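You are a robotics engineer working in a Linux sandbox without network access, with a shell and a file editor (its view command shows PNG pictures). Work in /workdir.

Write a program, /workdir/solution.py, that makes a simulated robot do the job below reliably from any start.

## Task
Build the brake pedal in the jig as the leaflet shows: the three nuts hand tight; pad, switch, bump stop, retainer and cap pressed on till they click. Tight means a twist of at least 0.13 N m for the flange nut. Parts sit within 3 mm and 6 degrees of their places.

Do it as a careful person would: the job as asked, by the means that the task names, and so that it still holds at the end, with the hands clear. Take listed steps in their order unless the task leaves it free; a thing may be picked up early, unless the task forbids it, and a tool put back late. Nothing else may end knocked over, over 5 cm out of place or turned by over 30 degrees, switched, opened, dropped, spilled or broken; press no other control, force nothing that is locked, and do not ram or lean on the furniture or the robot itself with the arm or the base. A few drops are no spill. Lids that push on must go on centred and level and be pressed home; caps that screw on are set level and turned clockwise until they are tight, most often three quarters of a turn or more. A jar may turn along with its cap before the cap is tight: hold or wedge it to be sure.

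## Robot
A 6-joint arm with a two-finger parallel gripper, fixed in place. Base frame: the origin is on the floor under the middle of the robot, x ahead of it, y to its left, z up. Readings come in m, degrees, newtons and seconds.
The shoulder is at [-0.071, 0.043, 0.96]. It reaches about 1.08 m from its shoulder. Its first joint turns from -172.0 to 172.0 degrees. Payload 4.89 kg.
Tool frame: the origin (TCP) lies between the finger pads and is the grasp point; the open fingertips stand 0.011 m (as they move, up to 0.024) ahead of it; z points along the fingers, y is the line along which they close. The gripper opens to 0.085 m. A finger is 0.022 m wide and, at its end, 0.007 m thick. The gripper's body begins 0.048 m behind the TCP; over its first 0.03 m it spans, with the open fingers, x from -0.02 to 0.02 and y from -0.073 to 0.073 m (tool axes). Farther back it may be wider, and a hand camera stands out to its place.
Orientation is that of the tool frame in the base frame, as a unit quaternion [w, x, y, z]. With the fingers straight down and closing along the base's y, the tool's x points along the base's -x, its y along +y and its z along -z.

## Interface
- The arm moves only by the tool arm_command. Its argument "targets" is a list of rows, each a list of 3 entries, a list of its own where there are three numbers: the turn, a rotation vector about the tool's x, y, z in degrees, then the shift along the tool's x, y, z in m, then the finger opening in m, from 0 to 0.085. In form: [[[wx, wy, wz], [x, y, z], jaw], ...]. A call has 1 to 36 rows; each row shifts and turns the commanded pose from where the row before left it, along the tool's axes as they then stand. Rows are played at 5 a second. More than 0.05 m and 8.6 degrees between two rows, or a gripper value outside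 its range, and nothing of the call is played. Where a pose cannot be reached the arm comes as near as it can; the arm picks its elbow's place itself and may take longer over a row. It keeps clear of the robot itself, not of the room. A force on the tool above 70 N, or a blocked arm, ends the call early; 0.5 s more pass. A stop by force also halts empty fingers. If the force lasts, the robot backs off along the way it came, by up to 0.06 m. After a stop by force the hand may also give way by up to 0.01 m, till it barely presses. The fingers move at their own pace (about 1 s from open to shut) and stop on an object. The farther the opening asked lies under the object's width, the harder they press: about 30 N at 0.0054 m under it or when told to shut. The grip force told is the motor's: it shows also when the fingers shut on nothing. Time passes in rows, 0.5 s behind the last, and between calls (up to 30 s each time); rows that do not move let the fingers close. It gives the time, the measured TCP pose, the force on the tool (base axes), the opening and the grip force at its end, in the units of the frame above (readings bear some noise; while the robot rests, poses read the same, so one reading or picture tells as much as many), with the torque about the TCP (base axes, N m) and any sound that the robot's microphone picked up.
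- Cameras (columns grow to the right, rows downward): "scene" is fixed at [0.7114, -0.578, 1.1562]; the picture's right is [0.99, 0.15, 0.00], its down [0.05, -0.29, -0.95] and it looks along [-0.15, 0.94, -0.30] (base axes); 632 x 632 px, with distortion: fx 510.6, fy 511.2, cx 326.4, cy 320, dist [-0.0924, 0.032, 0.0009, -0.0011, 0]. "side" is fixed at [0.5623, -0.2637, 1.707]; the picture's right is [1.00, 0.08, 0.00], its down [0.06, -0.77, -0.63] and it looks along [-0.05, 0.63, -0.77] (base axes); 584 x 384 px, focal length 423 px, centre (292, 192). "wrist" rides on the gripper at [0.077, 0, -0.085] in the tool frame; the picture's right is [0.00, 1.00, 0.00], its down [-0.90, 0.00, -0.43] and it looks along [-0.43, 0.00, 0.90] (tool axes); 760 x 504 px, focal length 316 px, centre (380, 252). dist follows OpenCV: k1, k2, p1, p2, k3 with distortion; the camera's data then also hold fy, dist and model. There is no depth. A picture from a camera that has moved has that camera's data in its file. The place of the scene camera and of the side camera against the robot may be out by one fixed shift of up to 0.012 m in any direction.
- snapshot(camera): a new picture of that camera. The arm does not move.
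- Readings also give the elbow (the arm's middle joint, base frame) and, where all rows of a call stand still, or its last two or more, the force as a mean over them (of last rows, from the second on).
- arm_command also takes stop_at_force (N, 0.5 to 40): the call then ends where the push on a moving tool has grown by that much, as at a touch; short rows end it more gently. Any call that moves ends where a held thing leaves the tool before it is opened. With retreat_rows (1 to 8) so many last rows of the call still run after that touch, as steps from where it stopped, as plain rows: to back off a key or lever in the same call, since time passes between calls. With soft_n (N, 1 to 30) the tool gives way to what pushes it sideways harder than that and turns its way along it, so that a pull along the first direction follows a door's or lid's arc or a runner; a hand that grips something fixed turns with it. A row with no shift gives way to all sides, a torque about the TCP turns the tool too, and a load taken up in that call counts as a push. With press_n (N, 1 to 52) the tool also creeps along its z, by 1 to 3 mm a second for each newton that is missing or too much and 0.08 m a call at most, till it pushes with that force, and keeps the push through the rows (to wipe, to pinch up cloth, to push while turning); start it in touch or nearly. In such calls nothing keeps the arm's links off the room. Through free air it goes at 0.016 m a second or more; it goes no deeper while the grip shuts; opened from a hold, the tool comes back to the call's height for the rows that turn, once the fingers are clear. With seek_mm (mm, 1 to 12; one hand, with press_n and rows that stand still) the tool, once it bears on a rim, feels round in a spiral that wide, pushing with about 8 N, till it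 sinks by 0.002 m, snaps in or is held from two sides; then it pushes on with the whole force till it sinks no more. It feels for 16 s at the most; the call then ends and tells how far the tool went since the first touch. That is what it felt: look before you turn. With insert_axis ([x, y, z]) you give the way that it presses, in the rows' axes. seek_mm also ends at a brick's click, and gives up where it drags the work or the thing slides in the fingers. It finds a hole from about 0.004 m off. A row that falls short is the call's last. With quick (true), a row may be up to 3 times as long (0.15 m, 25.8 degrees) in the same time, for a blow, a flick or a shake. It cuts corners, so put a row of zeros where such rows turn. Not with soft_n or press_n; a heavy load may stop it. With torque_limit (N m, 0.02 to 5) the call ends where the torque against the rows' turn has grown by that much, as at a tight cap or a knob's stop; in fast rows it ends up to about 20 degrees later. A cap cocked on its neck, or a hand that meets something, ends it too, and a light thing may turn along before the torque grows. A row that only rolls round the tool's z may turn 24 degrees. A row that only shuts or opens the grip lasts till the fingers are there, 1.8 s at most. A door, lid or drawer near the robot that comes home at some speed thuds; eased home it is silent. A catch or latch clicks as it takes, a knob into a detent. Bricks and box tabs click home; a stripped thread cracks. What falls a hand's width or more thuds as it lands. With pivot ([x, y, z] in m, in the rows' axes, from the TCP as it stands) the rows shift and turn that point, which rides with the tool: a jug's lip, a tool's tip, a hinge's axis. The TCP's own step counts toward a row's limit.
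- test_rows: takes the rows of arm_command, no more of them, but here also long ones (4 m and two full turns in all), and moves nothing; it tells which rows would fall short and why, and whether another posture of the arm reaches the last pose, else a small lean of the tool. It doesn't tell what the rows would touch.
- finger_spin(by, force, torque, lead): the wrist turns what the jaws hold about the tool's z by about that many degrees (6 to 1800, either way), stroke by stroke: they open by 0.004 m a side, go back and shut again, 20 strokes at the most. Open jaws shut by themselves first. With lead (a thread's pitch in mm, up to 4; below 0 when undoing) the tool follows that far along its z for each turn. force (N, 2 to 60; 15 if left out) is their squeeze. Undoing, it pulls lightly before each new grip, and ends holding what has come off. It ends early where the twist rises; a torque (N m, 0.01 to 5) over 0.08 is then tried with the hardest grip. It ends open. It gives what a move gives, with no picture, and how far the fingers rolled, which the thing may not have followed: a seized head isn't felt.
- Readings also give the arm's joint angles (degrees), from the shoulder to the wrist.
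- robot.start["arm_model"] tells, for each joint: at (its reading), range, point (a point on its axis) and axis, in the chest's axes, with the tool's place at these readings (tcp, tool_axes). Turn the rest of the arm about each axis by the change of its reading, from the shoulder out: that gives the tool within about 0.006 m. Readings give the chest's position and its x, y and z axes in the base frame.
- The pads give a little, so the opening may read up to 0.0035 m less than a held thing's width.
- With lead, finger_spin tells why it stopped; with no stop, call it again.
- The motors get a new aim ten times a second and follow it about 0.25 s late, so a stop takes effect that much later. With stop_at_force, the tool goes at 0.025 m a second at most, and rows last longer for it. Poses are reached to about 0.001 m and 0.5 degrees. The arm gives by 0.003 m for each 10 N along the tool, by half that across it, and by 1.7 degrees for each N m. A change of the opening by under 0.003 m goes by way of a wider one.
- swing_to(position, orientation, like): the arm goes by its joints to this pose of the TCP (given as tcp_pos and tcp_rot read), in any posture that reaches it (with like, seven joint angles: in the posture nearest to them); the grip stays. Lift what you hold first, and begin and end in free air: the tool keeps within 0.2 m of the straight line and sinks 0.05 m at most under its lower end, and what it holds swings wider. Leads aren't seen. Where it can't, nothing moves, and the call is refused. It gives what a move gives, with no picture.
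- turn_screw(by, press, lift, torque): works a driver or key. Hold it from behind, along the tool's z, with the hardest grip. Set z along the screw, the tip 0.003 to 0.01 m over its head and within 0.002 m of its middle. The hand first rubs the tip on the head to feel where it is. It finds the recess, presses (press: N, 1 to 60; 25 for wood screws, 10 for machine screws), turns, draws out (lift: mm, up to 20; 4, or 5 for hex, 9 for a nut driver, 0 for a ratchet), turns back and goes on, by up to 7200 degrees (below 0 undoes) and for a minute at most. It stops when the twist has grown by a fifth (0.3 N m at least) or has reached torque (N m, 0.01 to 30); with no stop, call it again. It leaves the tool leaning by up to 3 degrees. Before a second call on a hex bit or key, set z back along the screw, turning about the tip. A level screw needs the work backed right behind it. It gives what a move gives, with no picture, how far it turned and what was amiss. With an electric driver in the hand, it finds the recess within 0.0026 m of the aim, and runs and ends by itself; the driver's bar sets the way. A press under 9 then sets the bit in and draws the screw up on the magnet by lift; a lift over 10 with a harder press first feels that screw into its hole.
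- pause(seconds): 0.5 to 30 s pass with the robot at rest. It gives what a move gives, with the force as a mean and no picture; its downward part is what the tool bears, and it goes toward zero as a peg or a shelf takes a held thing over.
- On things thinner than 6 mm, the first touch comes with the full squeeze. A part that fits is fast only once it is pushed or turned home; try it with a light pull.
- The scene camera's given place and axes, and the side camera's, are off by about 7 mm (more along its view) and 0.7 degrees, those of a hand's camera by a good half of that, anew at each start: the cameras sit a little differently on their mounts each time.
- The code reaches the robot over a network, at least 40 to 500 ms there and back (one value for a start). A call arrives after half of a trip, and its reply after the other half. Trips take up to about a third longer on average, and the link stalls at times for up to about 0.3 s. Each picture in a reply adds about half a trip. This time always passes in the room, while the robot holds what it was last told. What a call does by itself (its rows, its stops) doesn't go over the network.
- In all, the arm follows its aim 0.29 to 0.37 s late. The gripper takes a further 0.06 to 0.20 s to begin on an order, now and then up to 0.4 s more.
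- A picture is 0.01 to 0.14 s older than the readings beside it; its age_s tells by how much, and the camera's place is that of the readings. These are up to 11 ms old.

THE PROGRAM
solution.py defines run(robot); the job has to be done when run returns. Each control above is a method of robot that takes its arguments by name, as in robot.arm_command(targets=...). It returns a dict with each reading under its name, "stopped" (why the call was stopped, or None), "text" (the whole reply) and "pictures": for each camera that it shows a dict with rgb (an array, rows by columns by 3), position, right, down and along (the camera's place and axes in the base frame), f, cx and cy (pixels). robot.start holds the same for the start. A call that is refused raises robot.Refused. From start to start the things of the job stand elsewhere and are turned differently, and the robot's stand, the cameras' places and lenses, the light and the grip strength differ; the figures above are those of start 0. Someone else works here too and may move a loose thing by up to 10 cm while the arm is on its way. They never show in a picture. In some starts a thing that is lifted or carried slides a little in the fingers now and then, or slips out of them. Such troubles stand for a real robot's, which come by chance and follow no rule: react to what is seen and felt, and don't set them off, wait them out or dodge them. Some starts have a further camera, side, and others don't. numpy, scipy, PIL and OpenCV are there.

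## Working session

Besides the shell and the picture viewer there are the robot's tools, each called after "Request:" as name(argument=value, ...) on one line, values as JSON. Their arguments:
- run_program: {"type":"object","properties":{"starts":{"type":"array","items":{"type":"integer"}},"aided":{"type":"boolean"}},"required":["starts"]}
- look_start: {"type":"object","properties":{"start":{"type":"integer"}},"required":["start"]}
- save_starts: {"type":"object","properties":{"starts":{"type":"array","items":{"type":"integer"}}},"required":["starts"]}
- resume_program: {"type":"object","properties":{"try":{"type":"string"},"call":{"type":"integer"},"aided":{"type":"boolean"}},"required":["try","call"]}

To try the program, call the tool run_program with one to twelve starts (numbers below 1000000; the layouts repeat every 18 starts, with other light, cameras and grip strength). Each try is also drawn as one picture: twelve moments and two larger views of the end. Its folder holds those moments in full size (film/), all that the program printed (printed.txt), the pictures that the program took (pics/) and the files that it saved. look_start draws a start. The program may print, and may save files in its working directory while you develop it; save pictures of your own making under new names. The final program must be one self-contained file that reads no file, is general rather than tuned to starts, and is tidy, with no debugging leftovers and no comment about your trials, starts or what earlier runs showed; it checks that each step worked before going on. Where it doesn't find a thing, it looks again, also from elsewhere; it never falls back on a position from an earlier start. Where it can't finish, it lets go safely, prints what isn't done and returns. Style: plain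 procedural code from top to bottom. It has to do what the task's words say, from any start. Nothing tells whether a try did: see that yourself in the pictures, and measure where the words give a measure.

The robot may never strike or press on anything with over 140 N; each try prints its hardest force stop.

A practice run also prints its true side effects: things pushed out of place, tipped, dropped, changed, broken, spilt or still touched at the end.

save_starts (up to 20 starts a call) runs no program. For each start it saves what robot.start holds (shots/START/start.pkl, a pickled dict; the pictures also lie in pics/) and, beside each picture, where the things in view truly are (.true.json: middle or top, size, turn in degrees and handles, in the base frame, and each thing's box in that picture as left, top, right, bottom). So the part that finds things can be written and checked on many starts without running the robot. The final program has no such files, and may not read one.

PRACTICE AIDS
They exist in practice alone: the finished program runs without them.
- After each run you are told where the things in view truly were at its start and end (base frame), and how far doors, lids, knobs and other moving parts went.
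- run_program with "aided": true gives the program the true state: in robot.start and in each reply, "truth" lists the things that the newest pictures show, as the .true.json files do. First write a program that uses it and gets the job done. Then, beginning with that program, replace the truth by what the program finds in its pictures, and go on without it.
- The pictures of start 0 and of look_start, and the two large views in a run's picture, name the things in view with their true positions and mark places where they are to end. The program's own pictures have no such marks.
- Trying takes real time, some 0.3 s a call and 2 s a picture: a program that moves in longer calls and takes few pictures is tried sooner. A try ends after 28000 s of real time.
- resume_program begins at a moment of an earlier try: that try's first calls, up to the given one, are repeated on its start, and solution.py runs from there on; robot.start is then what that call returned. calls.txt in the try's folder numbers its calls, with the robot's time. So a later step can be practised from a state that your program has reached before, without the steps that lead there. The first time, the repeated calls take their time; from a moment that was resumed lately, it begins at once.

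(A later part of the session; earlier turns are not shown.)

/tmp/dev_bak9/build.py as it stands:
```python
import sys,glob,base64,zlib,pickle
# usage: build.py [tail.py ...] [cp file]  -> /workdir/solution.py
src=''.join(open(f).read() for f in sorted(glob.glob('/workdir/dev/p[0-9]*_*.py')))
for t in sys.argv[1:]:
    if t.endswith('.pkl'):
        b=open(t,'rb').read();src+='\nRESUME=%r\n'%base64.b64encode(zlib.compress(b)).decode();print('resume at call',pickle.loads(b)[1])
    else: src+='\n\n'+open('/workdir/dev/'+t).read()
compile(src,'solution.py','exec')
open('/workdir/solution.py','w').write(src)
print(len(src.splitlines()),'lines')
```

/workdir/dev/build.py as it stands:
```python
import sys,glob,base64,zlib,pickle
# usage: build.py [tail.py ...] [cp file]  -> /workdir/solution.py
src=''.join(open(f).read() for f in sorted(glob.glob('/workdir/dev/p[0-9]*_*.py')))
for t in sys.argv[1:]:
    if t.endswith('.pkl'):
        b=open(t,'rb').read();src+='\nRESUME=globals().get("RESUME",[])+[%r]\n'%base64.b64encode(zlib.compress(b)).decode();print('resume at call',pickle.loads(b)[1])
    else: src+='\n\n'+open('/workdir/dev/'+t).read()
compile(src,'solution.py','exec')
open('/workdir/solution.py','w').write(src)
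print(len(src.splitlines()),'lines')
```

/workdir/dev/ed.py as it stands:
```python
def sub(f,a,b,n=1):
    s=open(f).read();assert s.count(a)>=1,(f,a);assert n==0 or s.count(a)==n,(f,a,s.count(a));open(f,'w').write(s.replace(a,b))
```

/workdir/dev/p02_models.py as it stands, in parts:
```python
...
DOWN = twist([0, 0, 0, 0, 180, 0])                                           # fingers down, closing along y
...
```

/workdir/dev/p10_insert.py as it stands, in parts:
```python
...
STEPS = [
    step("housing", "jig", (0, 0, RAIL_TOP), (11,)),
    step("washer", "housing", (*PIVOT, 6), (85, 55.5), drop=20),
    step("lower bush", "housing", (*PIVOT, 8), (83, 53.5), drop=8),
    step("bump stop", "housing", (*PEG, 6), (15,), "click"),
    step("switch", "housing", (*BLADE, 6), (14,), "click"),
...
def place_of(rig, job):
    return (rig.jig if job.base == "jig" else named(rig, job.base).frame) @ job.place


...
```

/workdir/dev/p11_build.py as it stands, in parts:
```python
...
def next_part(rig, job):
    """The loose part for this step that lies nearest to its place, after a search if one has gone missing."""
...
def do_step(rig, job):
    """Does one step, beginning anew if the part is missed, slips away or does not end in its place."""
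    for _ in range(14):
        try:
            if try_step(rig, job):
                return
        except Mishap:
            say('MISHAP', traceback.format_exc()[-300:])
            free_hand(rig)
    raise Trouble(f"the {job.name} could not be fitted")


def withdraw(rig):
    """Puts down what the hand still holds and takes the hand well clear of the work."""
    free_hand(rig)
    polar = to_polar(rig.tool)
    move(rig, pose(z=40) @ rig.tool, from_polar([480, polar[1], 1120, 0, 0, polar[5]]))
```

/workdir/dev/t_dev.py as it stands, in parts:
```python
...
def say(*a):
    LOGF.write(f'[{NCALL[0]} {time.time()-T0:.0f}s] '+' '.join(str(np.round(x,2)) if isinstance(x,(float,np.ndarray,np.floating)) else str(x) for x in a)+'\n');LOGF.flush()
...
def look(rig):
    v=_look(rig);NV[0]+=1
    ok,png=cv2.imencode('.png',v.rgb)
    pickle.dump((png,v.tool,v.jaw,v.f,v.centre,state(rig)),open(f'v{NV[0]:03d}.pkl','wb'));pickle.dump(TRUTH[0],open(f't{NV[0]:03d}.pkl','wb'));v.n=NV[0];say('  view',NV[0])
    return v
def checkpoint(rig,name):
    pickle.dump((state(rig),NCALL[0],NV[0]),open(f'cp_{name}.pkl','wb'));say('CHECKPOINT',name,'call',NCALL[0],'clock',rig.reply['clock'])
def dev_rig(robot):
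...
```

```bash
cd /workdir/dev && grep -n -E "spin|pause" ../runs/046_start64/calls.txt; sed -n 660,700p ../runs/046_start64/calls.txt; cat p09_survey.py
```

```text
665:665 1307.6 s finger_spin
666:666 1369.7 s finger_spin
667:667 1404.2 s finger_spin
660 1238.6 s arm_command
661 1241.1 s arm_command
662 1242.0 s arm_command
663 1242.9 s arm_command
664 1244.6 s arm_command
665 1307.6 s finger_spin
666 1369.7 s finger_spin
667 1404.2 s finger_spin
668 1406.1 s arm_command
669 1407.0 s arm_command
670 1411.8 s arm_command
671 1412.7 s arm_command
672 1413.6 s arm_command
673 1414.5 s arm_command
674 1415.5 s arm_command
675 1415.6 s snapshot
676 1416.7 s arm_command
677 1419.6 s arm_command
678 1420.5 s arm_command
679 1422.0 s arm_command
680 1423.1 s arm_command
681 1425.2 s arm_command
682 1430.1 s arm_command
683 1431.6 s arm_command
684 1432.5 s arm_command
685 1433.4 s arm_command
686 1438.7 s arm_command
687 1438.8 s snapshot
688 1443.2 s arm_command
689 1443.3 s snapshot
690 1447.8 s arm_command
691 1447.9 s snapshot
692 1457.6 s arm_command
693 1457.6 s snapshot
694 1462.1 s arm_command
695 1462.2 s snapshot
696 1466.6 s arm_command
697 1466.7 s snapshot
698 1475.7 s arm_command
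699 1475.8 s snapshot
700 1480.3 s arm_command


# ---------------------------------------------------------------- the survey


def feel_bench(rig):
    """The bench's height, from a touch of the shut fingers on the jig's plate."""
    rig.jaw = 0.0
    plate = rig.jig @ pose(205, 15, 12 + tip_reach(0), 90) @ DOWN
    move(rig, pose(z=110) @ plate, pose(z=8) @ plate)
    lower_to(rig, pose(z=-6) @ plate, 4.0)
    height = rig.tool[2, 3] - tip_reach(0) - 12
    touched = rig.stopped
    rig.jaw = OPEN
    move(rig, pose(z=110) @ plate)
    if not touched:
        raise Trouble("the jig's plate was not felt")
    return height


def find_leaflet(rig, views):
    """The pose of the leaflet that stands behind the jig."""
    frame = scan(views[0], LEAFLET, rig.jig @ pose(115, 230, 0), 160, range(-16, 17, 2))
    frame = scan(views[0], LEAFLET, frame, 20, (-1, 0, 1))
    return fit(views, LEAFLET, frame, LEVEL, blurs=(4, 2.5, 1.5))


def survey(rig):
    """Views of the whole bench, each place from at least two sides. Every other survey is made from other stations."""
    if rig.surveys % 2:
        stations = [(x, 30, 0) for x in (-300, -110, 80, 270, 460, 640)]
        stations += [(x, y, 90) for y, xs in ((170, (600, 330, 0, -290)), (-80, (-290, 0, 300, 570))) for x in xs]
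    else:
        stations = [(x, y, 90) for y, xs in ((140, (-200, 150, 500)), (-110, (500, 150, -200))) for x in xs]
        stations += [(x, 30, 180) for x in (-280, -50, 180, 410, 620)]
    rig.surveys += 1
    rig.jaw = OPEN
    views = []
    for x, y, yaw in stations:
        travel(rig, looking_at(apply(rig.jig, [x, y, 0]), yaw_of(rig.jig) + yaw, 335))
        views.append(look(rig))
    return views


def close_views(rig, point, distance, yaws, slant=0):
    """Views of a point with the hand turned to each yaw and leaned towards the camera's side by the slant, or as
    nearly so as room and reach allow."""
    room, hand = surroundings(rig, point, None), hand_points(OPEN)
    rig.jaw = OPEN
    views = []
    for yaw in yaws:
        tools = (looking_at(point, yaw + turn, distance + more, apply(pose(yaw=yaw + turn), [0, -slant, 0])[:2])
                 for more in range(0, 250, 30) for turn in (0, 15, -15, 30, -30))
        for tool in tools:
            if within_reach(rig, tool, 25) and clearance(room, pose(z=-10) @ tool, hand) > 5:
                travel(rig, tool)
                views.append(look(rig))
                break
    return views or [look(rig)]


def views_round(rig, point, distance, slant=0):
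    return close_views(rig, point, distance, np.degrees(to_polar(pose(*point) @ DOWN)[1]) + np.array([-100, 0, 100]), slant)


def lost(rig):
    return [part for part in rig.parts if part.frame is None]


def find_washers(rig):
    """Finds washers in the rack: on a bar, leaning against one or lying between them."""
    rack = named(rig, "rack")
    if rack.frame is None:
        return
    views = close_views(rig, rack.frame[:3, 3], 200, yaw_of(rig.jig) + np.array([180, 90, 0]))
    if not check_part(rig, rack, views):
        rack.seen, rack.frame = rack.frame, None
        return
    starts = [(pose(x, 0, BAR_TOP), 5) for x in BARS] + [(pose(z=RACK_FLOOR), 13)]
    for tilt in np.outer((-1, 1), (18.5, 20, 22, 24, 26, 29, 32, 35)).ravel():
        sine, cosine = np.sin(np.radians(tilt)), np.cos(np.radians(tilt))
        out = np.sign(tilt) * (4 + ((BAR_TOP - RACK_FLOOR) / abs(sine) - 12.9) * cosine)
        starts += [(twist([x + out, 0, RACK_FLOOR + 12.9 * abs(sine), 0, tilt, 0]), 1.5) for x in BARS]
    others, offers = things(rig), []
    for start, play_room in starts:
        for y in (-12, 0, 12):
            frame = scan(views[0], WASHER, rack.frame @ pose(y=y) @ start, max(8, play_room))
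            frame = fit(views, WASHER, frame, LEVEL[:5] + (0,), others)
            if abs((inv(rack.frame) @ frame)[0, 3] - start[0, 3]) < play_room:
                offers.append((agreement(views, WASHER, frame, others)[0], frame))
    for score, frame in sorted(offers, key=lambda offer: -offer[0]):
        waiting = [part for part in lost(rig) if part.name == "washer"]
        if score > 0.4 and waiting and all(gap(frame, other) > 18 for solids, other in things(rig) if solids is WASHER):
            say('washer', untwist(inv(rack.frame) @ frame), score)
            waiting[0].frame = frame


def flat_tops(rig):
    """The level plates on which a fallen part can lie, lowest first, each as (solid, pose)."""
    plates = [(JIG[0], rig.jig), (JIG[1], rig.jig)]
    for name, solid in (("housing", HOUSING[0]), ("cover", COVER[0]), ("arm", ARM[1]), ("rack", RACK[0])):
        frame = named(rig, name).frame
        if frame is not None and tilt_of(frame) < 3:
            plates.append((solid, frame))
    return sorted(plates, key=lambda plate: plate[1][2, 3] + plate[0].high[2])


def level_at(rig, point):
    """The height of the bench, or of the topmost plate, at a point."""
    level = rig.jig[2, 3]
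    for solid, frame in flat_tops(rig):
        local = apply(inv(frame), [*point[:2], frame[2, 3]])
        if cv2.pointPolygonTest(solid.outline.astype(np.float32), local[:2], False) > 0:
            level = frame[2, 3] + solid.high[2]
    return level


def unexplained(rig, view):
    """The view with only those edges that belong to no known thing."""
    known, expected = things(rig), np.zeros(view.field.shape, np.float32)
    for solids, frame in known:
        for point, pixel, (x, y) in zip(*seen_edges(view, solids, frame, known)):
            half = np.array([-y, x]) * 2.2 * view.f / np.linalg.norm(point - view.camera[:3, 3])
            cv2.line(expected, *np.round([pixel - half, pixel + half]).astype(int).tolist(), (x * x - y * y, 2 * x * y), 4)
    new = (view.field * expected).sum(2) <= 0.5 * np.hypot(view.field[..., 0], view.field[..., 1])
    return SimpleNamespace(**{**vars(view), "field": view.field * new[..., None], "strength": view.strength * new})


def strange_spots(rig, views, size):
    """The places on the bench and the plates where the views show most edges, within patches of this size."""
    x, y = MAP_CELLS
    heights, plates = np.zeros(x.shape, np.float32), flat_tops(rig)
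    for solid, frame in plates:
        corners = apply(inv(rig.jig) @ frame, np.c_[solid.outline, np.full(len(solid.outline), solid.high[2])])
        cv2.fillPoly(heights, [np.round((corners[:, :2] - [x.min(), y.min()]) / CELL).astype(np.int32)], corners[0, 2])
    grid = apply(rig.jig, np.dstack([x, y, heights + 4]))
    standing = [([solid], frame) for solids, frame in things(rig) for solid in solids
                if all(solid is not plate for plate, _ in plates)
                and apply(frame @ solid.at, solid.edges[:, :3])[:, 2].max() > level_at(rig, apply(frame, solid.centre)) + 1]
    marks = [np.clip(view.strength / (2 * view.grain) - 1, 0, 1).astype(np.float32) for view in views]
    seen, votes = poll(views, grid, [silhouette(view, standing) for view in views], marks)
    density = ndimage.gaussian_filter(votes / np.maximum(seen, 2) * (y > BENCH_FRONT), size / CELL / 2)
    peaks = (density == ndimage.maximum_filter(density, int(size / CELL) + 1)) & (density > 0.01)
    return grid[peaks][np.argsort(-density[peaks])]


def odds_of(name, frame):
    """A weight for a way of lying: a fallen part seldom comes to rest with its middle high up."""
    sort = KINDS[name]
    height = middle_of(name, frame)[2] - apply(frame, sort.points)[:, 2].min()
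    return min(1.0, min(middle_of(name, lying)[2] for lying, _ in sort.rests) / height) ** 0.1


def lying_at(rig, name, views, point, radius):
    """The best of the ways in which a part can lie on the ground near this point, and how well it fits."""
    others, offers = things(rig), []
    for level in {level_at(rig, near) for near in [point, *circle(*point[:2], 0.6 * radius, 8)]}:
        for rest in KINDS[name].rests:
            frame, score = match(views, name, rest, (*point[:2], level), radius, others)
            borne = level == level_at(rig, middle_of(name, frame))
            offers.append((frame, score * odds_of(name, frame) * (1 if borne else 0.75)))
    return max(offers, key=lambda offer: offer[1])


def propped_up(rig, name, views, guess):
    """A rough pose for a large part that may lie on top of other things, from a sweep over heights, tilts and turns."""
    sort, others, offers = KINDS[name], things(rig), []
    about = pose(*middle_of(name, guess))
    for k, (height, tip) in enumerate(product((0, 12, 25, 45, 70), [(0, 0), *circle(0, 0, 14, 4)])):
        view = views[k % 2]
        frame = about @ twist([0, 0, height, *tip, 0]) @ inv(about) @ guess
        frame = scan(view, sort.solids, frame, 50, range(-28, 29, 4), about=sort.middle)
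        for seen_in, blurs in (([view], (3.5, 2.5)), (views, (3.5, 2.5, 1.5, 1.0))):
            frame = fit(seen_in, sort.solids, frame, ASLANT, others, pose(*middle_of(name, frame)), blurs)
        offers.append((frame, likeness(views, name, frame, others)))
        if offers[-1][1] > 0.5:
            break
    return max(offers, key=lambda offer: offer[1])[0]


def aslant(rig, name, views, first):
    """The pose near the first that fits best if the part may lean on something, and how well it fits."""
    sort, others, best = KINDS[name], things(rig), (first, 0.0)
    for turn in (20, 15, 8):
        about = pose(*middle_of(name, best[0]))
        moves = [np.zeros(6), np.eye(6)[2] * 5] + [np.r_[0, 0, 3, *tip, 0] for tip in circle(0, 0, turn, 6)]
        for start in [about @ twist(each) @ inv(about) @ best[0] for each in moves]:
            frame = fit(views, sort.solids, start, ASLANT, others, about, (3.5, 2.5, 1.5, 1.0, 0.7))
            sunk = rig.jig[2, 3] - apply(frame, sort.points)[:, 2].min()
            if sunk > 1:
                frame = fit(views, sort.solids, pose(z=sunk) @ frame, LEVEL, others, about, (1.5, 1.0, 0.7))
            score = likeness(views, name, frame, others) * odds_of(name, frame)
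            if score > best[1] and frame[2, :3] @ first[2, :3] > 0.6:
                best = frame, score
    return best


def comb(rig, part, views):
    """Poses at which the views may show the part, lying anyhow: clear ones at once, then the likeliest of the rest."""
    views, bulk, offers = [unexplained(rig, view) for view in views], KINDS[part.name].bulk, []
    spots = strange_spots(rig, views, max(bulk, 14))[:40]
    if part.seen is not None:
        apart = np.hypot(*(spots - middle_of(part.name, part.seen))[:, :2].T)
        spots = spots[np.argsort(np.arange(len(spots)) + apart / 12)]
    for spot in spots[:8 * len(views)]:
        best = views_of(views, spot + np.c_[circle(0, 0, bulk, 8), np.zeros(8)], 3)
        if len(best) > 1:
            frame, score = lying_at(rig, part.name, best, spot, 10 + 0.6 * bulk)
            if score > 0.35:
                yield frame
            elif score > 0.12:
                offers.append((frame, score))
    yield from [frame for frame, _ in sorted(offers, key=lambda offer: -offer[1])[:3]]


def examine(rig, part, guess):
    """Looks closely at what may be the part; gives the pose in which it lies there, and how well that fits."""
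    centre, span = middle_of(part.name, guess), KINDS[part.name].span
    views = [unexplained(rig, view) for view in views_round(rig, centre, 150 + span, 15)]
    if len(views) < 2:
        return guess, 0.0
    frame, score = lying_at(rig, part.name, views, centre, 8 + 0.1 * span)
    say('examined', part.name, rel(rig, frame), tilt_of(frame), score)
    if score < 0.7:
        first = frame if score > 0.3 else propped_up(rig, part.name, views, guess) if span > LARGE else guess
        leaning, leaning_score = aslant(rig, part.name, views, first)
        say('  aslant', rel(rig, leaning), tilt_of(leaning), leaning_score)
        differs = np.linalg.norm(leaning[2, :3] - frame[2, :3]) > 0.09 or abs(leaning[2, 3] - frame[2, 3]) > 3
        if leaning_score > score + 0.07:
            return leaning if differs else frame, leaning_score - 0.05
    return frame, score


def look_again(rig, part, goal):
    """Looks for a part that is not where it was: round its last place first, then all over the bench."""
    offers = [(None, 0.0)]
    if part.seen is not None:
        last = middle_of(part.name, part.seen)
        if np.hypot(*(last - middle_of(part.name, goal))[:2]) < 15:
            offers.append(examine(rig, part, pose(z=3) @ goal))
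        elif KINDS[part.name].span > LARGE:
            below = level_at(rig, last) - apply(part.seen, KINDS[part.name].points)[:, 2].min()
            offers.append(examine(rig, part, pose(z=below) @ part.seen))
    for search in range(0 if part.seen is not None else 1, 3):
        if part.name == "washer":
            find_washers(rig)
        if part.frame is not None:
            return
        views = survey(rig) if search else views_round(rig, np.r_[last[:2], rig.jig[2, 3]], 260)
        if search:
            identify(rig, views, [other for other in lost(rig) if other.name not in (part.name, "washer")])
        for guess in islice(comb(rig, part, views), 6):
            if all(frame is None or gap(frame, guess) > 3 for frame, _ in offers):
                offers.append(examine(rig, part, guess))
            if offers[-1][1] > 0.5:
                break
        frame, score = max(offers, key=lambda offer: offer[1])
        if score > 0.4 - 0.05 * search:
            part.frame = frame
            return


def prepare(rig):
    """Finds the jig, the leaflet and the parts."""
    rig.jig, overview = find_jig(rig)
    views = calibrate(rig)
    rig.leaflet = find_leaflet(rig, [overview])
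    views += survey(rig)
    rig.leaflet = fit(views, LEAFLET, rig.leaflet, LEVEL, blurs=(4, 2.5, 1.5))
    rig.parts = [SimpleNamespace(name=name, frame=None, seen=None, fitted=False, failed=[], doubts=0)
                 for name in KINDS for _ in range(KINDS[name].count)]
    identify(rig, views, [part for part in rig.parts if part.name != "washer"])
    find_washers(rig)
```

```bash
cd /workdir/dev && python - <<'E'
from ed import sub
sub('p11_build.py','''        except Mishap:
            say('MISHAP', traceback.format_exc()[-300:])
''','''        except Mishap as mishap:
            say('MISHAP', traceback.format_exc()[-300:])
            print(f"Beginning anew with the {job.name}: {mishap}.")
''')
E
cat > t_i.py <<'E'
def run(robot):
    global VERBOSE
    rig,resumed=dev_rig(robot)
    for job in STEPS[:16]:
        p=next_part(rig,job);p.frame=place_of(rig,job);p.fitted=True
    p=next_part(rig,STEPS[16]);p.frame=None;p.seen=rig.tool@DOWN
    rig.jaw=rig.width
    try:
        VERBOSE=True
        for k in range(16,20):
            say('=== STEP',k,STEPS[k].name)
            do_step(rig,STEPS[k]);checkpoint(rig,f'done{k}')
        withdraw(rig)
        print('ALL DONE')
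    except Exception as e:
        say(traceback.format_exc());print('FAILED',sum(p.fitted for p in rig.parts),repr(e)[:150]);look(rig)
E
python build.py t_dev.py t_i.py ../runs/048_start64/cp_prepared.pkl
```

```text
resume at call 46
2163 lines
```

Request:
resume_program(try="046_start64", call=685, aided=true)

```text
start 64: the program ran to its end; ended at 2046 s after 151 calls; force stops 0; side effects: none; picture: runs/049_start64/film.png
truly, at the start (base frame, m): pedal housing middle [0.3, 0.716, 0.786], turned 132.0 degrees; bare pedal arm middle [0.328, 0.363, 0.763], turned -45.0 degrees; thrust washer middle [0.498, 0.152, 0.753], turned -45.0 degrees; flanged bush middle [0.544, 0.183, 0.748], turned -41.0 degrees; spacer tube middle [0.578, 0.048, 0.768], turned -2.0 degrees; thrust washer middle [0.533, 0.108, 0.753], turned -36.0 degrees; flanged bush middle [0.595, 0.156, 0.748], turned -38.0 degrees; spacer tube middle [0.667, 0.353, 0.768], turned 27.0 degrees; push rod middle [0.133, 0.511, 0.745], turned -141.0 degrees; spring sleeve middle [0.655, 0.003, 0.748], turned 118.0 degrees; return spring middle [0.645, 0.238, 0.747], turned -39.0 degrees; housing cover middle [0.159, 0.591, 0.751], turned -48.0 degrees; ribbed pad middle [0.885, 0.195, 0.765], turned 134.0 degrees; rod retainer middle [0.441, 0.178, 0.746], turned -163.0 degrees; bump stop middle [0.46, 0.241, 0.754], turned -138.0 degrees; stop lamp switch middle [0.723, 0.135, 0.755], turned 96.0 degrees
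truly, at the end (base frame, m): pedal housing middle [0.376, 0.504, 0.808], turned -45.0 degrees; bare pedal arm middle [0.436, 0.413, 0.797], turned -45.0 degrees; thrust washer middle [0.353, 0.516, 0.769], turned -30.0 degrees; flanged bush middle [0.354, 0.516, 0.778], turned -9.0 degrees; spacer tube middle [0.443, 0.481, 0.796], turned 40.0 degrees; thrust washer middle [0.354, 0.516, 0.82], turned 14.0 degrees; flanged bush middle [0.354, 0.516, 0.796], turned 5.0 degrees; spacer tube middle [0.352, 0.572, 0.796], turned 49.0 degrees; push rod middle [0.421, 0.513, 0.796], turned -44.0 degrees; spring sleeve middle [0.354, 0.516, 0.812], turned 67.0 degrees; return spring middle [0.377, 0.522, 0.811], turned -47.0 degrees; housing cover middle [0.385, 0.512, 0.834], turned -45.0 degrees; ribbed pad middle [0.496, 0.31, 0.8], turned -46.0 degrees; rod retainer middle [0.389, 0.48, 0.808], turned -44.0 degrees; bump stop middle [0.363, 0.473, 0.782], turned -100.0 degrees; stop lamp switch middle [0.386, 0.431, 0.783], turned -45.0 degrees
ALL DONE
```

```bash
cd /workdir && grep -v -E "^\[[0-9]+ [0-9]+s\]   (>|view)" runs/049_start64/log.txt | cut -c1-220
```

```text
[46 835s] === STEP 16 nut
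[52 843s] examined nut [  90.46   33.09   77.54 -107.06   55.87   83.65] 104.0 0.04
[52 845s]   aslant [ 88.64  36.18  82.39 -24.55 -11.87   2.95] 27.27 0.04
[64 864s] examined nut [123.36  57.1  -10.     0.    -0.    53.51] 0.0 0.51
[64 865s]   aslant [123.36  57.05  -9.8   -0.11   0.33  53.35] 0.33 0.52
[64 865s] part at [123.36  57.1  -10.     0.    -0.    53.51] 0.0
[64 866s] NO GRIP (array([ 136.98,   57.06,   23.87,   -0.2 , -125.  ,   -0.1 ]), np.float64(54.99999999999998), array([26.66, 17.69,  0.  ]))
[85 899s] examined nut [148.12  74.59 -10.     0.    -0.    52.62] 0.0 0.52
[85 901s]   aslant [148.12  74.73 -10.23   0.74  -0.55  52.55] 0.89 0.54
[85 901s] part at [148.12  74.59 -10.     0.    -0.    52.62] 0.0
[85 901s] grip True {'width': 16.7, 'cost': 0.0, 'slack': (-4.5, 2), 'shut': 0.0, 'opening': 28.7, 'margin': np.float64(7.930462868693588)} 150.0 0.0
[95 912s] held 16.9 40.6
[97 915s] placing [ 88.  39.  67.  -0.   0. 120.]
[100 920s]   held moved [ 0.86  0.16 -0.04  0.05 -1.66  0.4 ] (0.5725999635898299, np.float64(0.12440426121667514))
[100 920s]   goal moved [-0.41 -0.11  0.01  0.   -0.    0.05]
[103 927s]   gate 15 [0.2  0.38 9.45 0.  ] False
[104 930s]   fed [0.2  0.38 9.45 0.  ] [0.1 0.2 0.6]
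[105 1025s] spun [   0.86   -0.11    5.15 -159.82] None
[106 1111s] spun [   0.96    0.08    2.15 -159.99] None
[107 1161s] spun [  0.48   0.08   1.76 -21.85] the twist at the wrist rose to the torque asked for
[109 1163s] CHECKPOINT done16 call 109 clock 1739.7
[109 1163s] === STEP 17 nut
[109 1163s] part at [536.97  73.38 -22.     0.    -0.    83.09] 0.0
[109 1163s] grip True {'width': 16.7, 'cost': 0.0, 'slack': (-4.5, 2), 'shut': 0.0, 'opening': 28.7, 'margin': np.float64(7.975926994335558)} 150.0 0.0
[119 1169s] held 16.9 40.5
[121 1171s] placing [  0.   0.  67.  -0.   0. 120.]
[124 1176s]   held moved [ 1.86  0.    0.52 -0.05 -0.58 -0.43] (0.6088000535216453, np.float64(0.5961187638848671))
[124 1176s]   goal moved [ 0.32 -0.16 -0.02  0.    0.   -0.02]
[128 1182s]   gate 24 [-0.31 -0.32 26.31 -0.32] True
[135 1189s]   gate 24 [ 1.19  0.98 27.11 -0.32] True
[136 1199s]   seek [-1.21 -0.92 11.81 -0.32]
[137 1202s]   fed [ 0.    0.   11.81 -0.32] [-0.8  0.4  0.7]
[138 1281s] spun [   0.39    1.63    7.79 -150.32] None
[139 1357s] spun [   0.37    0.78    5.1  -150.26] None
[140 1407s] spun [ -1.41  -0.25   5.03 -13.41] the twist at the wrist rose to the torque asked for
[142 1409s] CHECKPOINT done17 call 142 clock 1946.4
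[142 1409s] === STEP 18 pad
[142 1409s] part at [602.87 146.11 -22.     0.    -0.    -0.83] 0.0
[146 1415s] pad ribs -0.56 0.09
[146 1415s] grip True {'width': 68, 'cost': 0.0, 'slack': (-4.5, 2), 'shut': 0.0, 'opening': 80, 'margin': np.float64(6.269108700710646)} 90.0 0.0
[153 1421s] held 67.7 40.1
[155 1424s] placing [246.7 -44.   12.   -0.   -0.    0. ]
[158 1431s]   held moved [-0.3  -0.41  0.21 -0.69 -1.36 -0.67] (0.595446569129114, np.float64(0.45027548349030155))
[158 1431s]   arm moved [-0.06 -0.21 -0.    0.    0.   -0.03] (0.5530612731020369, 327)
[158 1431s]   goal moved [-0.68 -0.72  0.03  0.   -0.01 -0.01]
[164 1436s]   gate 46 [ 0.43  0.17 41.76  0.32] False
[166 1447s]   fed [-0.46 -0.51  1.37  0.02] [-1.2  1.  -1.4]
[170 1451s] IN PLACE pad [ 0.4  -1.85 -0.2  -0.47 -0.01 -0.64] (0.6434645982056345, 309)
[170 1451s] CHECKPOINT done18 call 170 clock 2003.5
[170 1451s] === STEP 19 cap
[170 1451s] part at [330.49 -75.27 -22.     0.    -0.    44.82] 0.0
[170 1451s] grip True {'width': 16, 'cost': 0.0, 'slack': (-4.5, 2), 'shut': 0.0, 'opening': 28, 'margin': np.float64(7.975926994434322)} 160.0 0.0
[176 1456s] held 16.2 40.3
[178 1458s] placing [ -0.   -0.   82.   -0.    0.  112.5]
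[181 1462s]   held moved [ 0.6   0.07  0.12  0.07 -1.06  0.02] (0.5918186627403406, np.float64(-0.12073261085087239))
[181 1462s]   goal moved [ 0.1  -0.29  0.01 -0.   -0.   -0.02]
[188 1470s]   gate 9 [ 0.24 -0.51  4.49 -0.04] False
[189 1477s]   fed [ 0.31  0.02  1.69 -0.04] [-0.5  1.2  0.1]
[190 1482s] pressed 12 [ 0.18  0.51  0.29 -0.04] ['snap']
[194 1487s] IN PLACE cap [ 0.1   0.05 -0.08 -0.11 -0.22  0.  ] (0.7527303582502533, 78)
[194 1487s] CHECKPOINT done19 call 194 clock 2041.8
```

View /workdir/runs/049_start64/film.png

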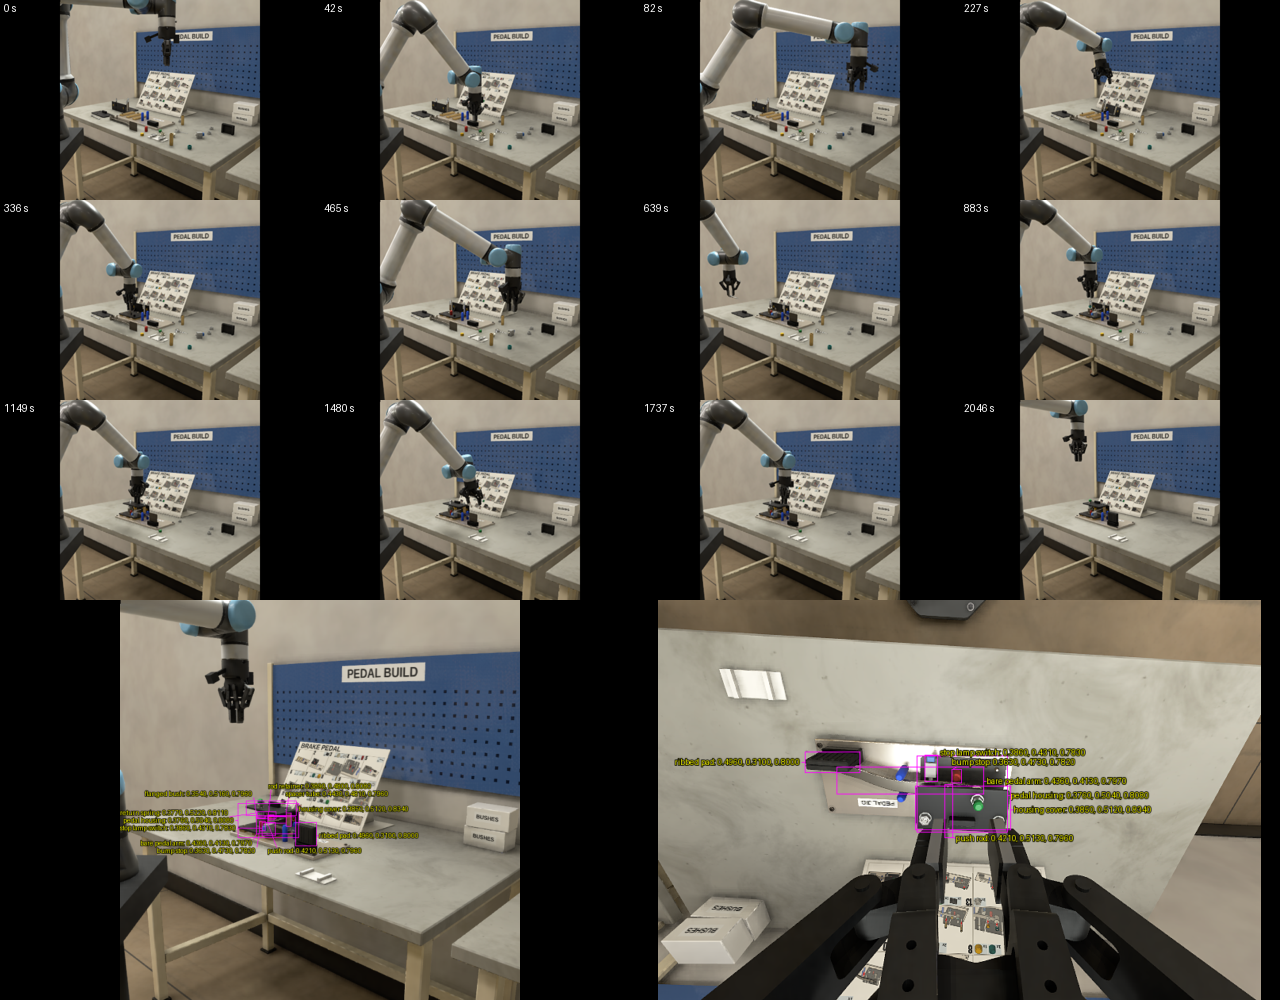

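```bash
cd /workdir && python - <<'E'
import glob,re
import numpy as np
rows={}
for f in sorted(glob.glob('runs/0[2-4]*/log.txt')):
    step=None;fed=None;n=0
    for l in open(f):
        m=re.search(r'=== STEP (\d+)',l)
        if m: step=int(m.group(1));n=0
        m=re.search(r'fed \[(.*?)\]',l)
        if m: fed=float(m.group(1).split()[2])
        m=re.search(r'spun \[(.*?)\] (.*)',l)
        if m:
            n+=1
            if m.group(2)!='None':
                rows.setdefault(step,[]).append((float(m.group(1).split()[2]),fed,n,f[5:17]))
for s,r in rows.items():
    z=np.array([x[0] for x in r]);print(s,len(r),np.percentile(z,[0,10,50,90,100]).round(2));print(sorted(r,reverse=True)[:8])
E
sed -n 70,200p dev/p10_insert.py
```

```text
15 28 [-0.44  0.61  1.78  3.75  4.84]
[(4.84, 9.74, 3, '040_start48/'), (4.13, 9.73, 2, '040_start51/'), (4.02, 9.3, 3, '037_start40/'), (3.63, 9.63, 3, '037_start34/'), (3.56, 9.74, 3, '034_start28/'), (3.51, 9.21, 3, '031_start17/'), (3.4, 10.7, 3, '031_start8/l'), (3.37, 9.75, 3, '040_start55/')]
16 29 [-0.16  0.14  1.55  3.03  5.5 ]
[(5.5, 9.49, 2, '040_start51/'), (4.37, 9.46, 3, '034_start21/'), (3.24, 9.74, 3, '034_start23/'), (2.98, 10.27, 3, '027_start6/l'), (2.81, 9.71, 3, '026_start4/l'), (2.8, 9.5, 3, '040_start53/'), (2.78, 9.68, 3, '037_start38/'), (2.68, 9.66, 3, '031_start17/')]
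17 27 [-0.24  0.77  2.28  4.18  5.03]
[(5.03, 11.81, 3, '049_start64/'), (4.48, 9.68, 3, '040_start48/'), (4.28, 9.48, 3, '031_start14/'), (4.11, 9.6, 3, '031_start8/l'), (3.98, 9.57, 3, '034_start21/'), (3.6, 9.8, 3, '034_start28/'), (3.57, 9.46, 3, '026_start4/l'), (3.5, 9.1, 3, '037_start37/')]
            offers += slid(frame, (-3, 0, 3)) + swung(frame, 3 * np.vstack([np.eye(3), -np.eye(3)]))
        if max(score for _, score in offers) < score + 0.02:
            break
    return max(offers, key=lambda offer: offer[1])


def sight(rig, job, goal):
    """Looks at the carried part over its goal: corrects how it is held and gives the goal as it is seen.
    Gives None if the part sits too badly in the fingers for this step."""
    view, solids, built = look(rig), KINDS[rig.carried.name].solids, [(assembly(rig), np.eye(4))]
    frame, score = pose_in_hand(rig, view, built)
    slid = apply(inv(view.tool), frame[:3, 3])[2] - inv(rig.grip.tool)[2, 3]
    say('  held moved', untwist(inv(view.tool) @ frame @ inv(rig.held)), (score, slid))
    as_taken = np.linalg.norm((frame - view.tool @ rig.held)[:3, 3]) < 2 and turn_between(frame, view.tool @ rig.held) < 4
    if score < (0.38 if as_taken else 0.47) - 0.05 * rig.carried.doubts:
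        rig.carried.doubts += 1
        return None
    rig.held = inv(view.tool) @ frame
    if slid > 3 and job.finish != "rest":
        return None
    shift = fit([view], *built[0], (1, 1, 0.1, 0.02, 0.02, 0.2), [(solids, frame)], pose(*goal[:3, 3]))
    if job.base == "arm":
        arm = named(rig, "arm")
        others = [(thing, shift @ at) for thing, at in things(rig, arm)] + [(solids, frame)]
        seen = fit([view], ARM, shift @ arm.frame, (0.3, 0.3, 0.05, 0.02, 0.02, 1.5), others)
        say('  arm moved', untwist(inv(shift @ arm.frame) @ seen), agreement([view], ARM, seen, others))
        shift, arm.frame = seen @ inv(arm.frame), inv(shift) @ seen
    say('  goal moved', untwist(pose(*-goal[:3, 3]) @ shift @ pose(*goal[:3, 3])))
    return shift @ goal


def hold_over(rig, goal, height, within=0.4):
    settle(rig, pose(z=height) @ goal @ inv(rig.held), within, rig.held[:3, 3])


def offset_from(rig, goal):
    """How the carried part stands against the goal: its shift and its turn about the upright."""
    frame = rig.tool @ rig.held
    return np.r_[frame[:3, 3] - goal[:3, 3], wrap(yaw_of(frame) - yaw_of(goal))]


def bring_over(rig, job):
    """Carries the part to just above its place; gives the pose in which it is to end, or None if it cannot go on."""
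    goal = place_of(rig, job)
    room = surroundings(rig, goal[:3, 3], rig.carried)
    held = SimpleNamespace(tool=inv(rig.held), width=rig.grip.width)
    _, goal = best_placing(rig, room, held, goals_like(job.name, goal), job.drop)
    if goal is None:
        return None
    say('placing', rel(rig, goal))
    tool = pose(z=job.gates[0] + 8) @ goal @ inv(rig.held)
    travel(rig, pose(z=14) @ tool)
    lower_to(rig, tool, 5.0, 4.0)
    if rig.stopped:
        move(rig, pose(z=6) @ rig.tool)
    return sight(rig, job, goal)


def next_aim(goal, misses, lever):
    """The pose near the goal at which the opening most likely lies, after these misses."""
    x, y, yaw = np.mgrid[-3:3.1:0.2, -3:3.1:0.2, -1.5:1.6:0.25]
    chance = np.exp(-0.5 * ((x ** 2 + y ** 2) / 0.8 ** 2 + (yaw / 0.5) ** 2))
    for miss in misses:
        apart = (x - miss[0]) ** 2 + (y - miss[1]) ** 2 + (lever * np.radians(yaw - miss[3])) ** 2
        chance *= 1 - 0.8 * np.exp(-0.5 * apart / 0.55 ** 2)
    best = np.unravel_index(chance.argmax(), chance.shape)
    return pose(x[best], y[best]) @ goal @ pose(yaw=yaw[best])


def sink(rig, aim, height, pace, force=5.0):
    """Lowers the carried part, giving way to what pushes it sideways, till it is at this height or bears."""
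    for _ in range(4):
        lower_to(rig, pose(z=height) @ aim @ inv(rig.held), force, pace)
        pushed = np.hypot(*rig.force[:2]) > 3
        if pushed:
            move(rig, pose(*0.13 * rig.force[:2]) @ rig.tool)
            aim = pose(*offset_from(rig, aim)[:2]) @ aim
        if not (rig.stopped and pushed):
            break
    return aim


def press(rig, force, rows=3, **options):
    """Pushes straight down with this force."""
    play(rig, [rig.tool] * rows, press_n=force, insert_axis=(-rig.tool[2, :3]).tolist(), **options)


def pass_gate(rig, job, goal, gate):
    """Works the part past a height at which it may meet a rim; gives the aim with which it passed, or None."""
    aim, misses = goal, []
    if offset_from(rig, goal)[2] < gate - 3.5:
        return aim
    if offset_from(rig, goal)[2] > gate + 8:
        aim = sink(rig, aim, gate + 3, 2.5)
    height = min(gate + 2.5, offset_from(rig, goal)[2]) if not rig.stopped else offset_from(rig, goal)[2] + 1.5
    for attempt in range(9):
        hold_over(rig, aim, height)
        aim = sink(rig, aim, max(gate - 4.5, job.drop), 1.0)
        offset = offset_from(rig, goal)
        say('  gate', gate, offset, bool(rig.stopped))
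        if not rig.stopped or offset[2] < max(gate - 3.5, job.short):
            return aim
        if attempt % 3 == 1:
            press(rig, 6, seek_mm=2.5)
            say('  seek', offset_from(rig, goal))
            if offset_from(rig, goal)[2] < min(gate - 3.5, offset[2] - 2.5):
                return pose(*offset_from(rig, aim)[:2]) @ aim
        misses.append(offset)
        aim, height = next_aim(goal, misses, 60 if job.name in ("housing", "cover", "pad") else 0), offset[2] + 1.8
    return None


def feed(rig, job, goal):
    """Lowers the carried part through its gates onto its seat."""
    rig.stopped = None
    for gate in job.gates:
        goal = pass_gate(rig, job, goal, gate)
        if goal is None:
            return False
    if job.finish != "screw" and offset_from(rig, goal)[2] > job.drop + 7:
        goal = sink(rig, goal, job.drop or 4, 2.5)
    if job.drop:
        return True
    sink(rig, goal, -4, 1.0)
    if job.finish == "rest" and offset_from(rig, goal)[2] > min(1.5, job.short):
        press(rig, 8, 5)
    say('  fed', offset_from(rig, goal), rig.force)
    return job.finish != "rest" or offset_from(rig, goal)[2] < job.short
```

```bash
cd /workdir && sed -n '/=== STEP 17/,/=== STEP 18/p' runs/049_start64/log.txt | cut -c1-330
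```

```text
[109 1163s] === STEP 17 nut
[109 1163s] part at [536.97  73.38 -22.     0.    -0.    83.09] 0.0
[109 1163s] grip True {'width': 16.7, 'cost': 0.0, 'slack': (-4.5, 2), 'shut': 0.0, 'opening': 28.7, 'margin': np.float64(7.975926994335558)} 150.0 0.0
[110 1164s]   > arm_command 17 {} p [784.3 193.3 796.8] F [0.0, -0.3, 0.1] T [-0.01, 0.0, 0.0] w 29.3 g 0.0  
[111 1165s]   > arm_command 1 {} p [786.9 189.2 799.8] F [0.0, -0.9, 0.4] T [-0.01, -0.01, 0.0] w 29.3 g 0.2  
[112 1165s]   > arm_command 1 {} p [785.9 189.3 799.8] F [0.8, -0.3, 0.7] T [0.0, -0.02, 0.02] w 29.3 g 0.1  
[113 1166s]   view 39
[114 1166s]   > arm_command 1 {} p [785.8 188.9 799.7] F [0.9, 0.1, -0.3] T [-0.01, -0.01, 0.0] w 29.3 g 0.1  
[115 1167s]   > arm_command 11 {'stop_at_force': 6.0} p [786.2 187.5 766.2] F [-0.2, 0.3, -0.4] T [-0.01, -0.02, -0.01] w 29.3 g 0.1  
[116 1167s]   > arm_command 1 {} p [784.3 189.1 766.2] F [0.2, 0.0, -0.6] T [0.0, 0.02, 0.01] w 29.3 g 0.1  
[117 1168s]   > arm_command 1 {} p [786.2 190.3 767.2] F [0.0, -0.4, -0.6] T [-0.03, 0.03, 0.0] w 29.3 g 0.0  
[118 1168s]   > arm_command 1 {} p [785.2 188.7 767. ] F [-0.9, -0.1, 0.8] T [0.0, -0.06, 0.04] w 29.3 g 0.1  
[119 1169s]   > arm_command 1 {} p [785.1 188.6 767.1] F [-0.2, 0.0, 0.1] T [-0.02, 0.0, 0.01] w 16.9 g 40.5  {'mean force': [0.22, 0.24, 0.05]}
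[119 1169s] held 16.9 40.5
[120 1170s]   > arm_command 2 {} p [784.3 189.5 787.8] F [0.3, 0.5, 0.0] T [0.0, 0.02, 0.0] w 16.9 g 40.4  
[121 1171s]   > arm_command 7 {} p [784.8 188.5 894.3] F [-0.6, -0.9, -1.2] T [0.0, -0.02, -0.05] w 17.2 g 40.4  
[121 1171s] placing [  0.   0.  67.  -0.   0. 120.]
[122 1174s]   > arm_command 23 {} p [354.9 517.4 902.3] F [-0.2, -0.8, 0.3] T [-0.02, 0.0, 0.01] w 17.2 g 40.8  
[123 1175s]   > arm_command 4 {'stop_at_force': 5.0} p [351.3 516.7 887.4] F [0.9, 0.7, -0.7] T [0.02, 0.02, 0.03] w 17.2 g 41.5  
[124 1176s]   view 40
[124 1176s]   held moved [ 1.86  0.    0.52 -0.05 -0.58 -0.43] (0.6088000535216453, np.float64(0.5961187638848671))
[124 1176s]   goal moved [ 0.32 -0.16 -0.02  0.    0.   -0.02]
[125 1177s]   > arm_command 1 {} p [354.8 517.6 883.4] F [0.0, 0.6, 0.3] T [0.02, -0.04, 0.01] w 17.2 g 40.3  
[126 1178s]   > arm_command 1 {} p [354.3 515.6 883.4] F [0.4, 0.4, 0.3] T [-0.01, -0.03, -0.01] w 17.2 g 40.8  
[127 1179s]   > arm_command 1 {} p [354.2 516.5 883.1] F [0.6, -1.8, 2.2] T [-0.09, 0.0, 0.01] w 17.2 g 41.0  
[128 1182s]   > arm_command 8 {'stop_at_force': 5.0} p [354.  516.4 882.9] F [-0.1, -1.3, -0.5] T [-0.01, 0.02, 0.01] w 17.2 g 40.5 stopped in row 5: the force on the tool changed by as much as was asked; the commanded pos 
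[128 1182s]   gate 24 [-0.31 -0.32 26.31 -0.32] True
[129 1184s]   > arm_command 1 {} p [355.5 517.7 884.3] F [0.1, -0.1, 0.4] T [-0.01, 0.01, 0.02] w 17.2 g 41.0  
[130 1184s]   > arm_command 1 {} p [354.4 516.7 885.2] F [-0.1, -0.6, 0.2] T [-0.01, 0.0, -0.03] w 17.2 g 41.2  
[131 1185s]   > arm_command 1 {} p [354.4 516.7 885.1] F [-0.5, 0.3, -0.3] T [0.02, 0.02, 0.01] w 17.2 g 40.6  
[132 1185s]   > arm_command 1 {} p [354.4 517.9 885. ] F [0.5, -0.8, -0.8] T [0.02, 0.01, 0.01] w 17.2 g 40.9  
[133 1186s]   > arm_command 1 {} p [353.4 516.7 885.2] F [0.1, -0.3, 0.1] T [-0.01, -0.03, 0.04] w 17.2 g 40.7  
[134 1186s]   > arm_command 1 {} p [355.4 516.7 883.8] F [-0.5, 0.3, -1.3] T [0.02, -0.01, -0.02] w 17.2 g 40.7  
[135 1189s]   > arm_command 8 {'stop_at_force': 5.0} p [355.5 517.7 883.7] F [-0.4, 0.2, 0.3] T [0.0, -0.03, -0.03] w 17.2 g 41.4 stopped in row 4: the force on the tool changed by as much as was asked; the commanded pos 
[135 1189s]   gate 24 [ 1.19  0.98 27.11 -0.32] True
[136 1199s]   > arm_command 3 {'press_n': 6, 'insert_axis': [-0.009672276173673135, 0.002531025555161263, 0.9999500192425915], 'seek_mm': 2.5} p [353.1 515.8 868.4] F [0.6, 0.3, 0.7] T [-0.01, -0.01, 0.0] w 16.7 g 41.0 stopped in row 3: it sank and bears again, or is held from two sides; the commanded pose i {'mean force': [-0.2
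[136 1199s]   seek [-1.21 -0.92 11.81 -0.32]
[137 1202s]   > arm_command 16 {'stop_at_force': 5.0} p [353.1 515.8 868.4] F [-0.8, 0.4, 0.7] T [0.02, 0.0, -0.01] w 16.7 g 40.4 stopped in row 4: the force on the tool changed by as much as was asked; the commanded pos 
[137 1202s]   fed [ 0.    0.   11.81 -0.32] [-0.8  0.4  0.7]
[138 1281s]   > finger_spin 0 {'by': 1800, 'lead': 1.5, 'torque': 0.25} p [353.6 516.3 864.4] F [0.7, 0.5, 0.3] T [-0.02, 0.02, 0.0] w 26.1 g 0.0  {'mean force': [0.11, 0.12, 0.09], 'fingers rolled': 1050.0, 'strokes': 7}
[138 1281s] spun [   0.39    1.63    7.79 -150.32] None
[139 1357s]   > finger_spin 0 {'by': 1800, 'lead': 1.5, 'torque': 0.25} p [353.9 515.2 861.7] F [0.8, -1.1, -0.2] T [-0.01, 0.01, 0.02] w 26.1 g 0.0  {'mean force': [-0.25, 0.05, -0.11], 'fingers rolled': 900.0, 'strokes': 6}
[139 1357s] spun [   0.37    0.78    5.1  -150.26] None
[140 1407s]   > finger_spin 0 {'by': 1800, 'lead': 1.5, 'torque': 0.25} p [353.5 516.  861.6] F [0.0, -0.7, 0.8] T [0.01, 0.01, -0.02] w 26.1 g 0.0 the twist at the wrist rose to the torque asked for {'mean force': [0.07, -0.15, 0.22], 'fingers rolled': 203.0, 'strokes': 4}
[140 1407s] spun [ -1.41  -0.25   5.03 -13.41] the twist at the wrist rose to the torque asked for
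[141 1408s]   > arm_command 6 {} p [353.8 515.9 882.5] F [-0.1, 0.8, -0.2] T [-0.02, 0.0, -0.03] w 26.1 g 0.1  
[142 1409s]   > arm_command 1 {} p [353.7 515.6 891.7] F [-0.6, 0.8, -0.3] T [0.0, -0.01, -0.02] w 26.1 g 0.1  
[142 1409s] CHECKPOINT done17 call 142 clock 1946.4
[142 1409s] === STEP 18 pad
```

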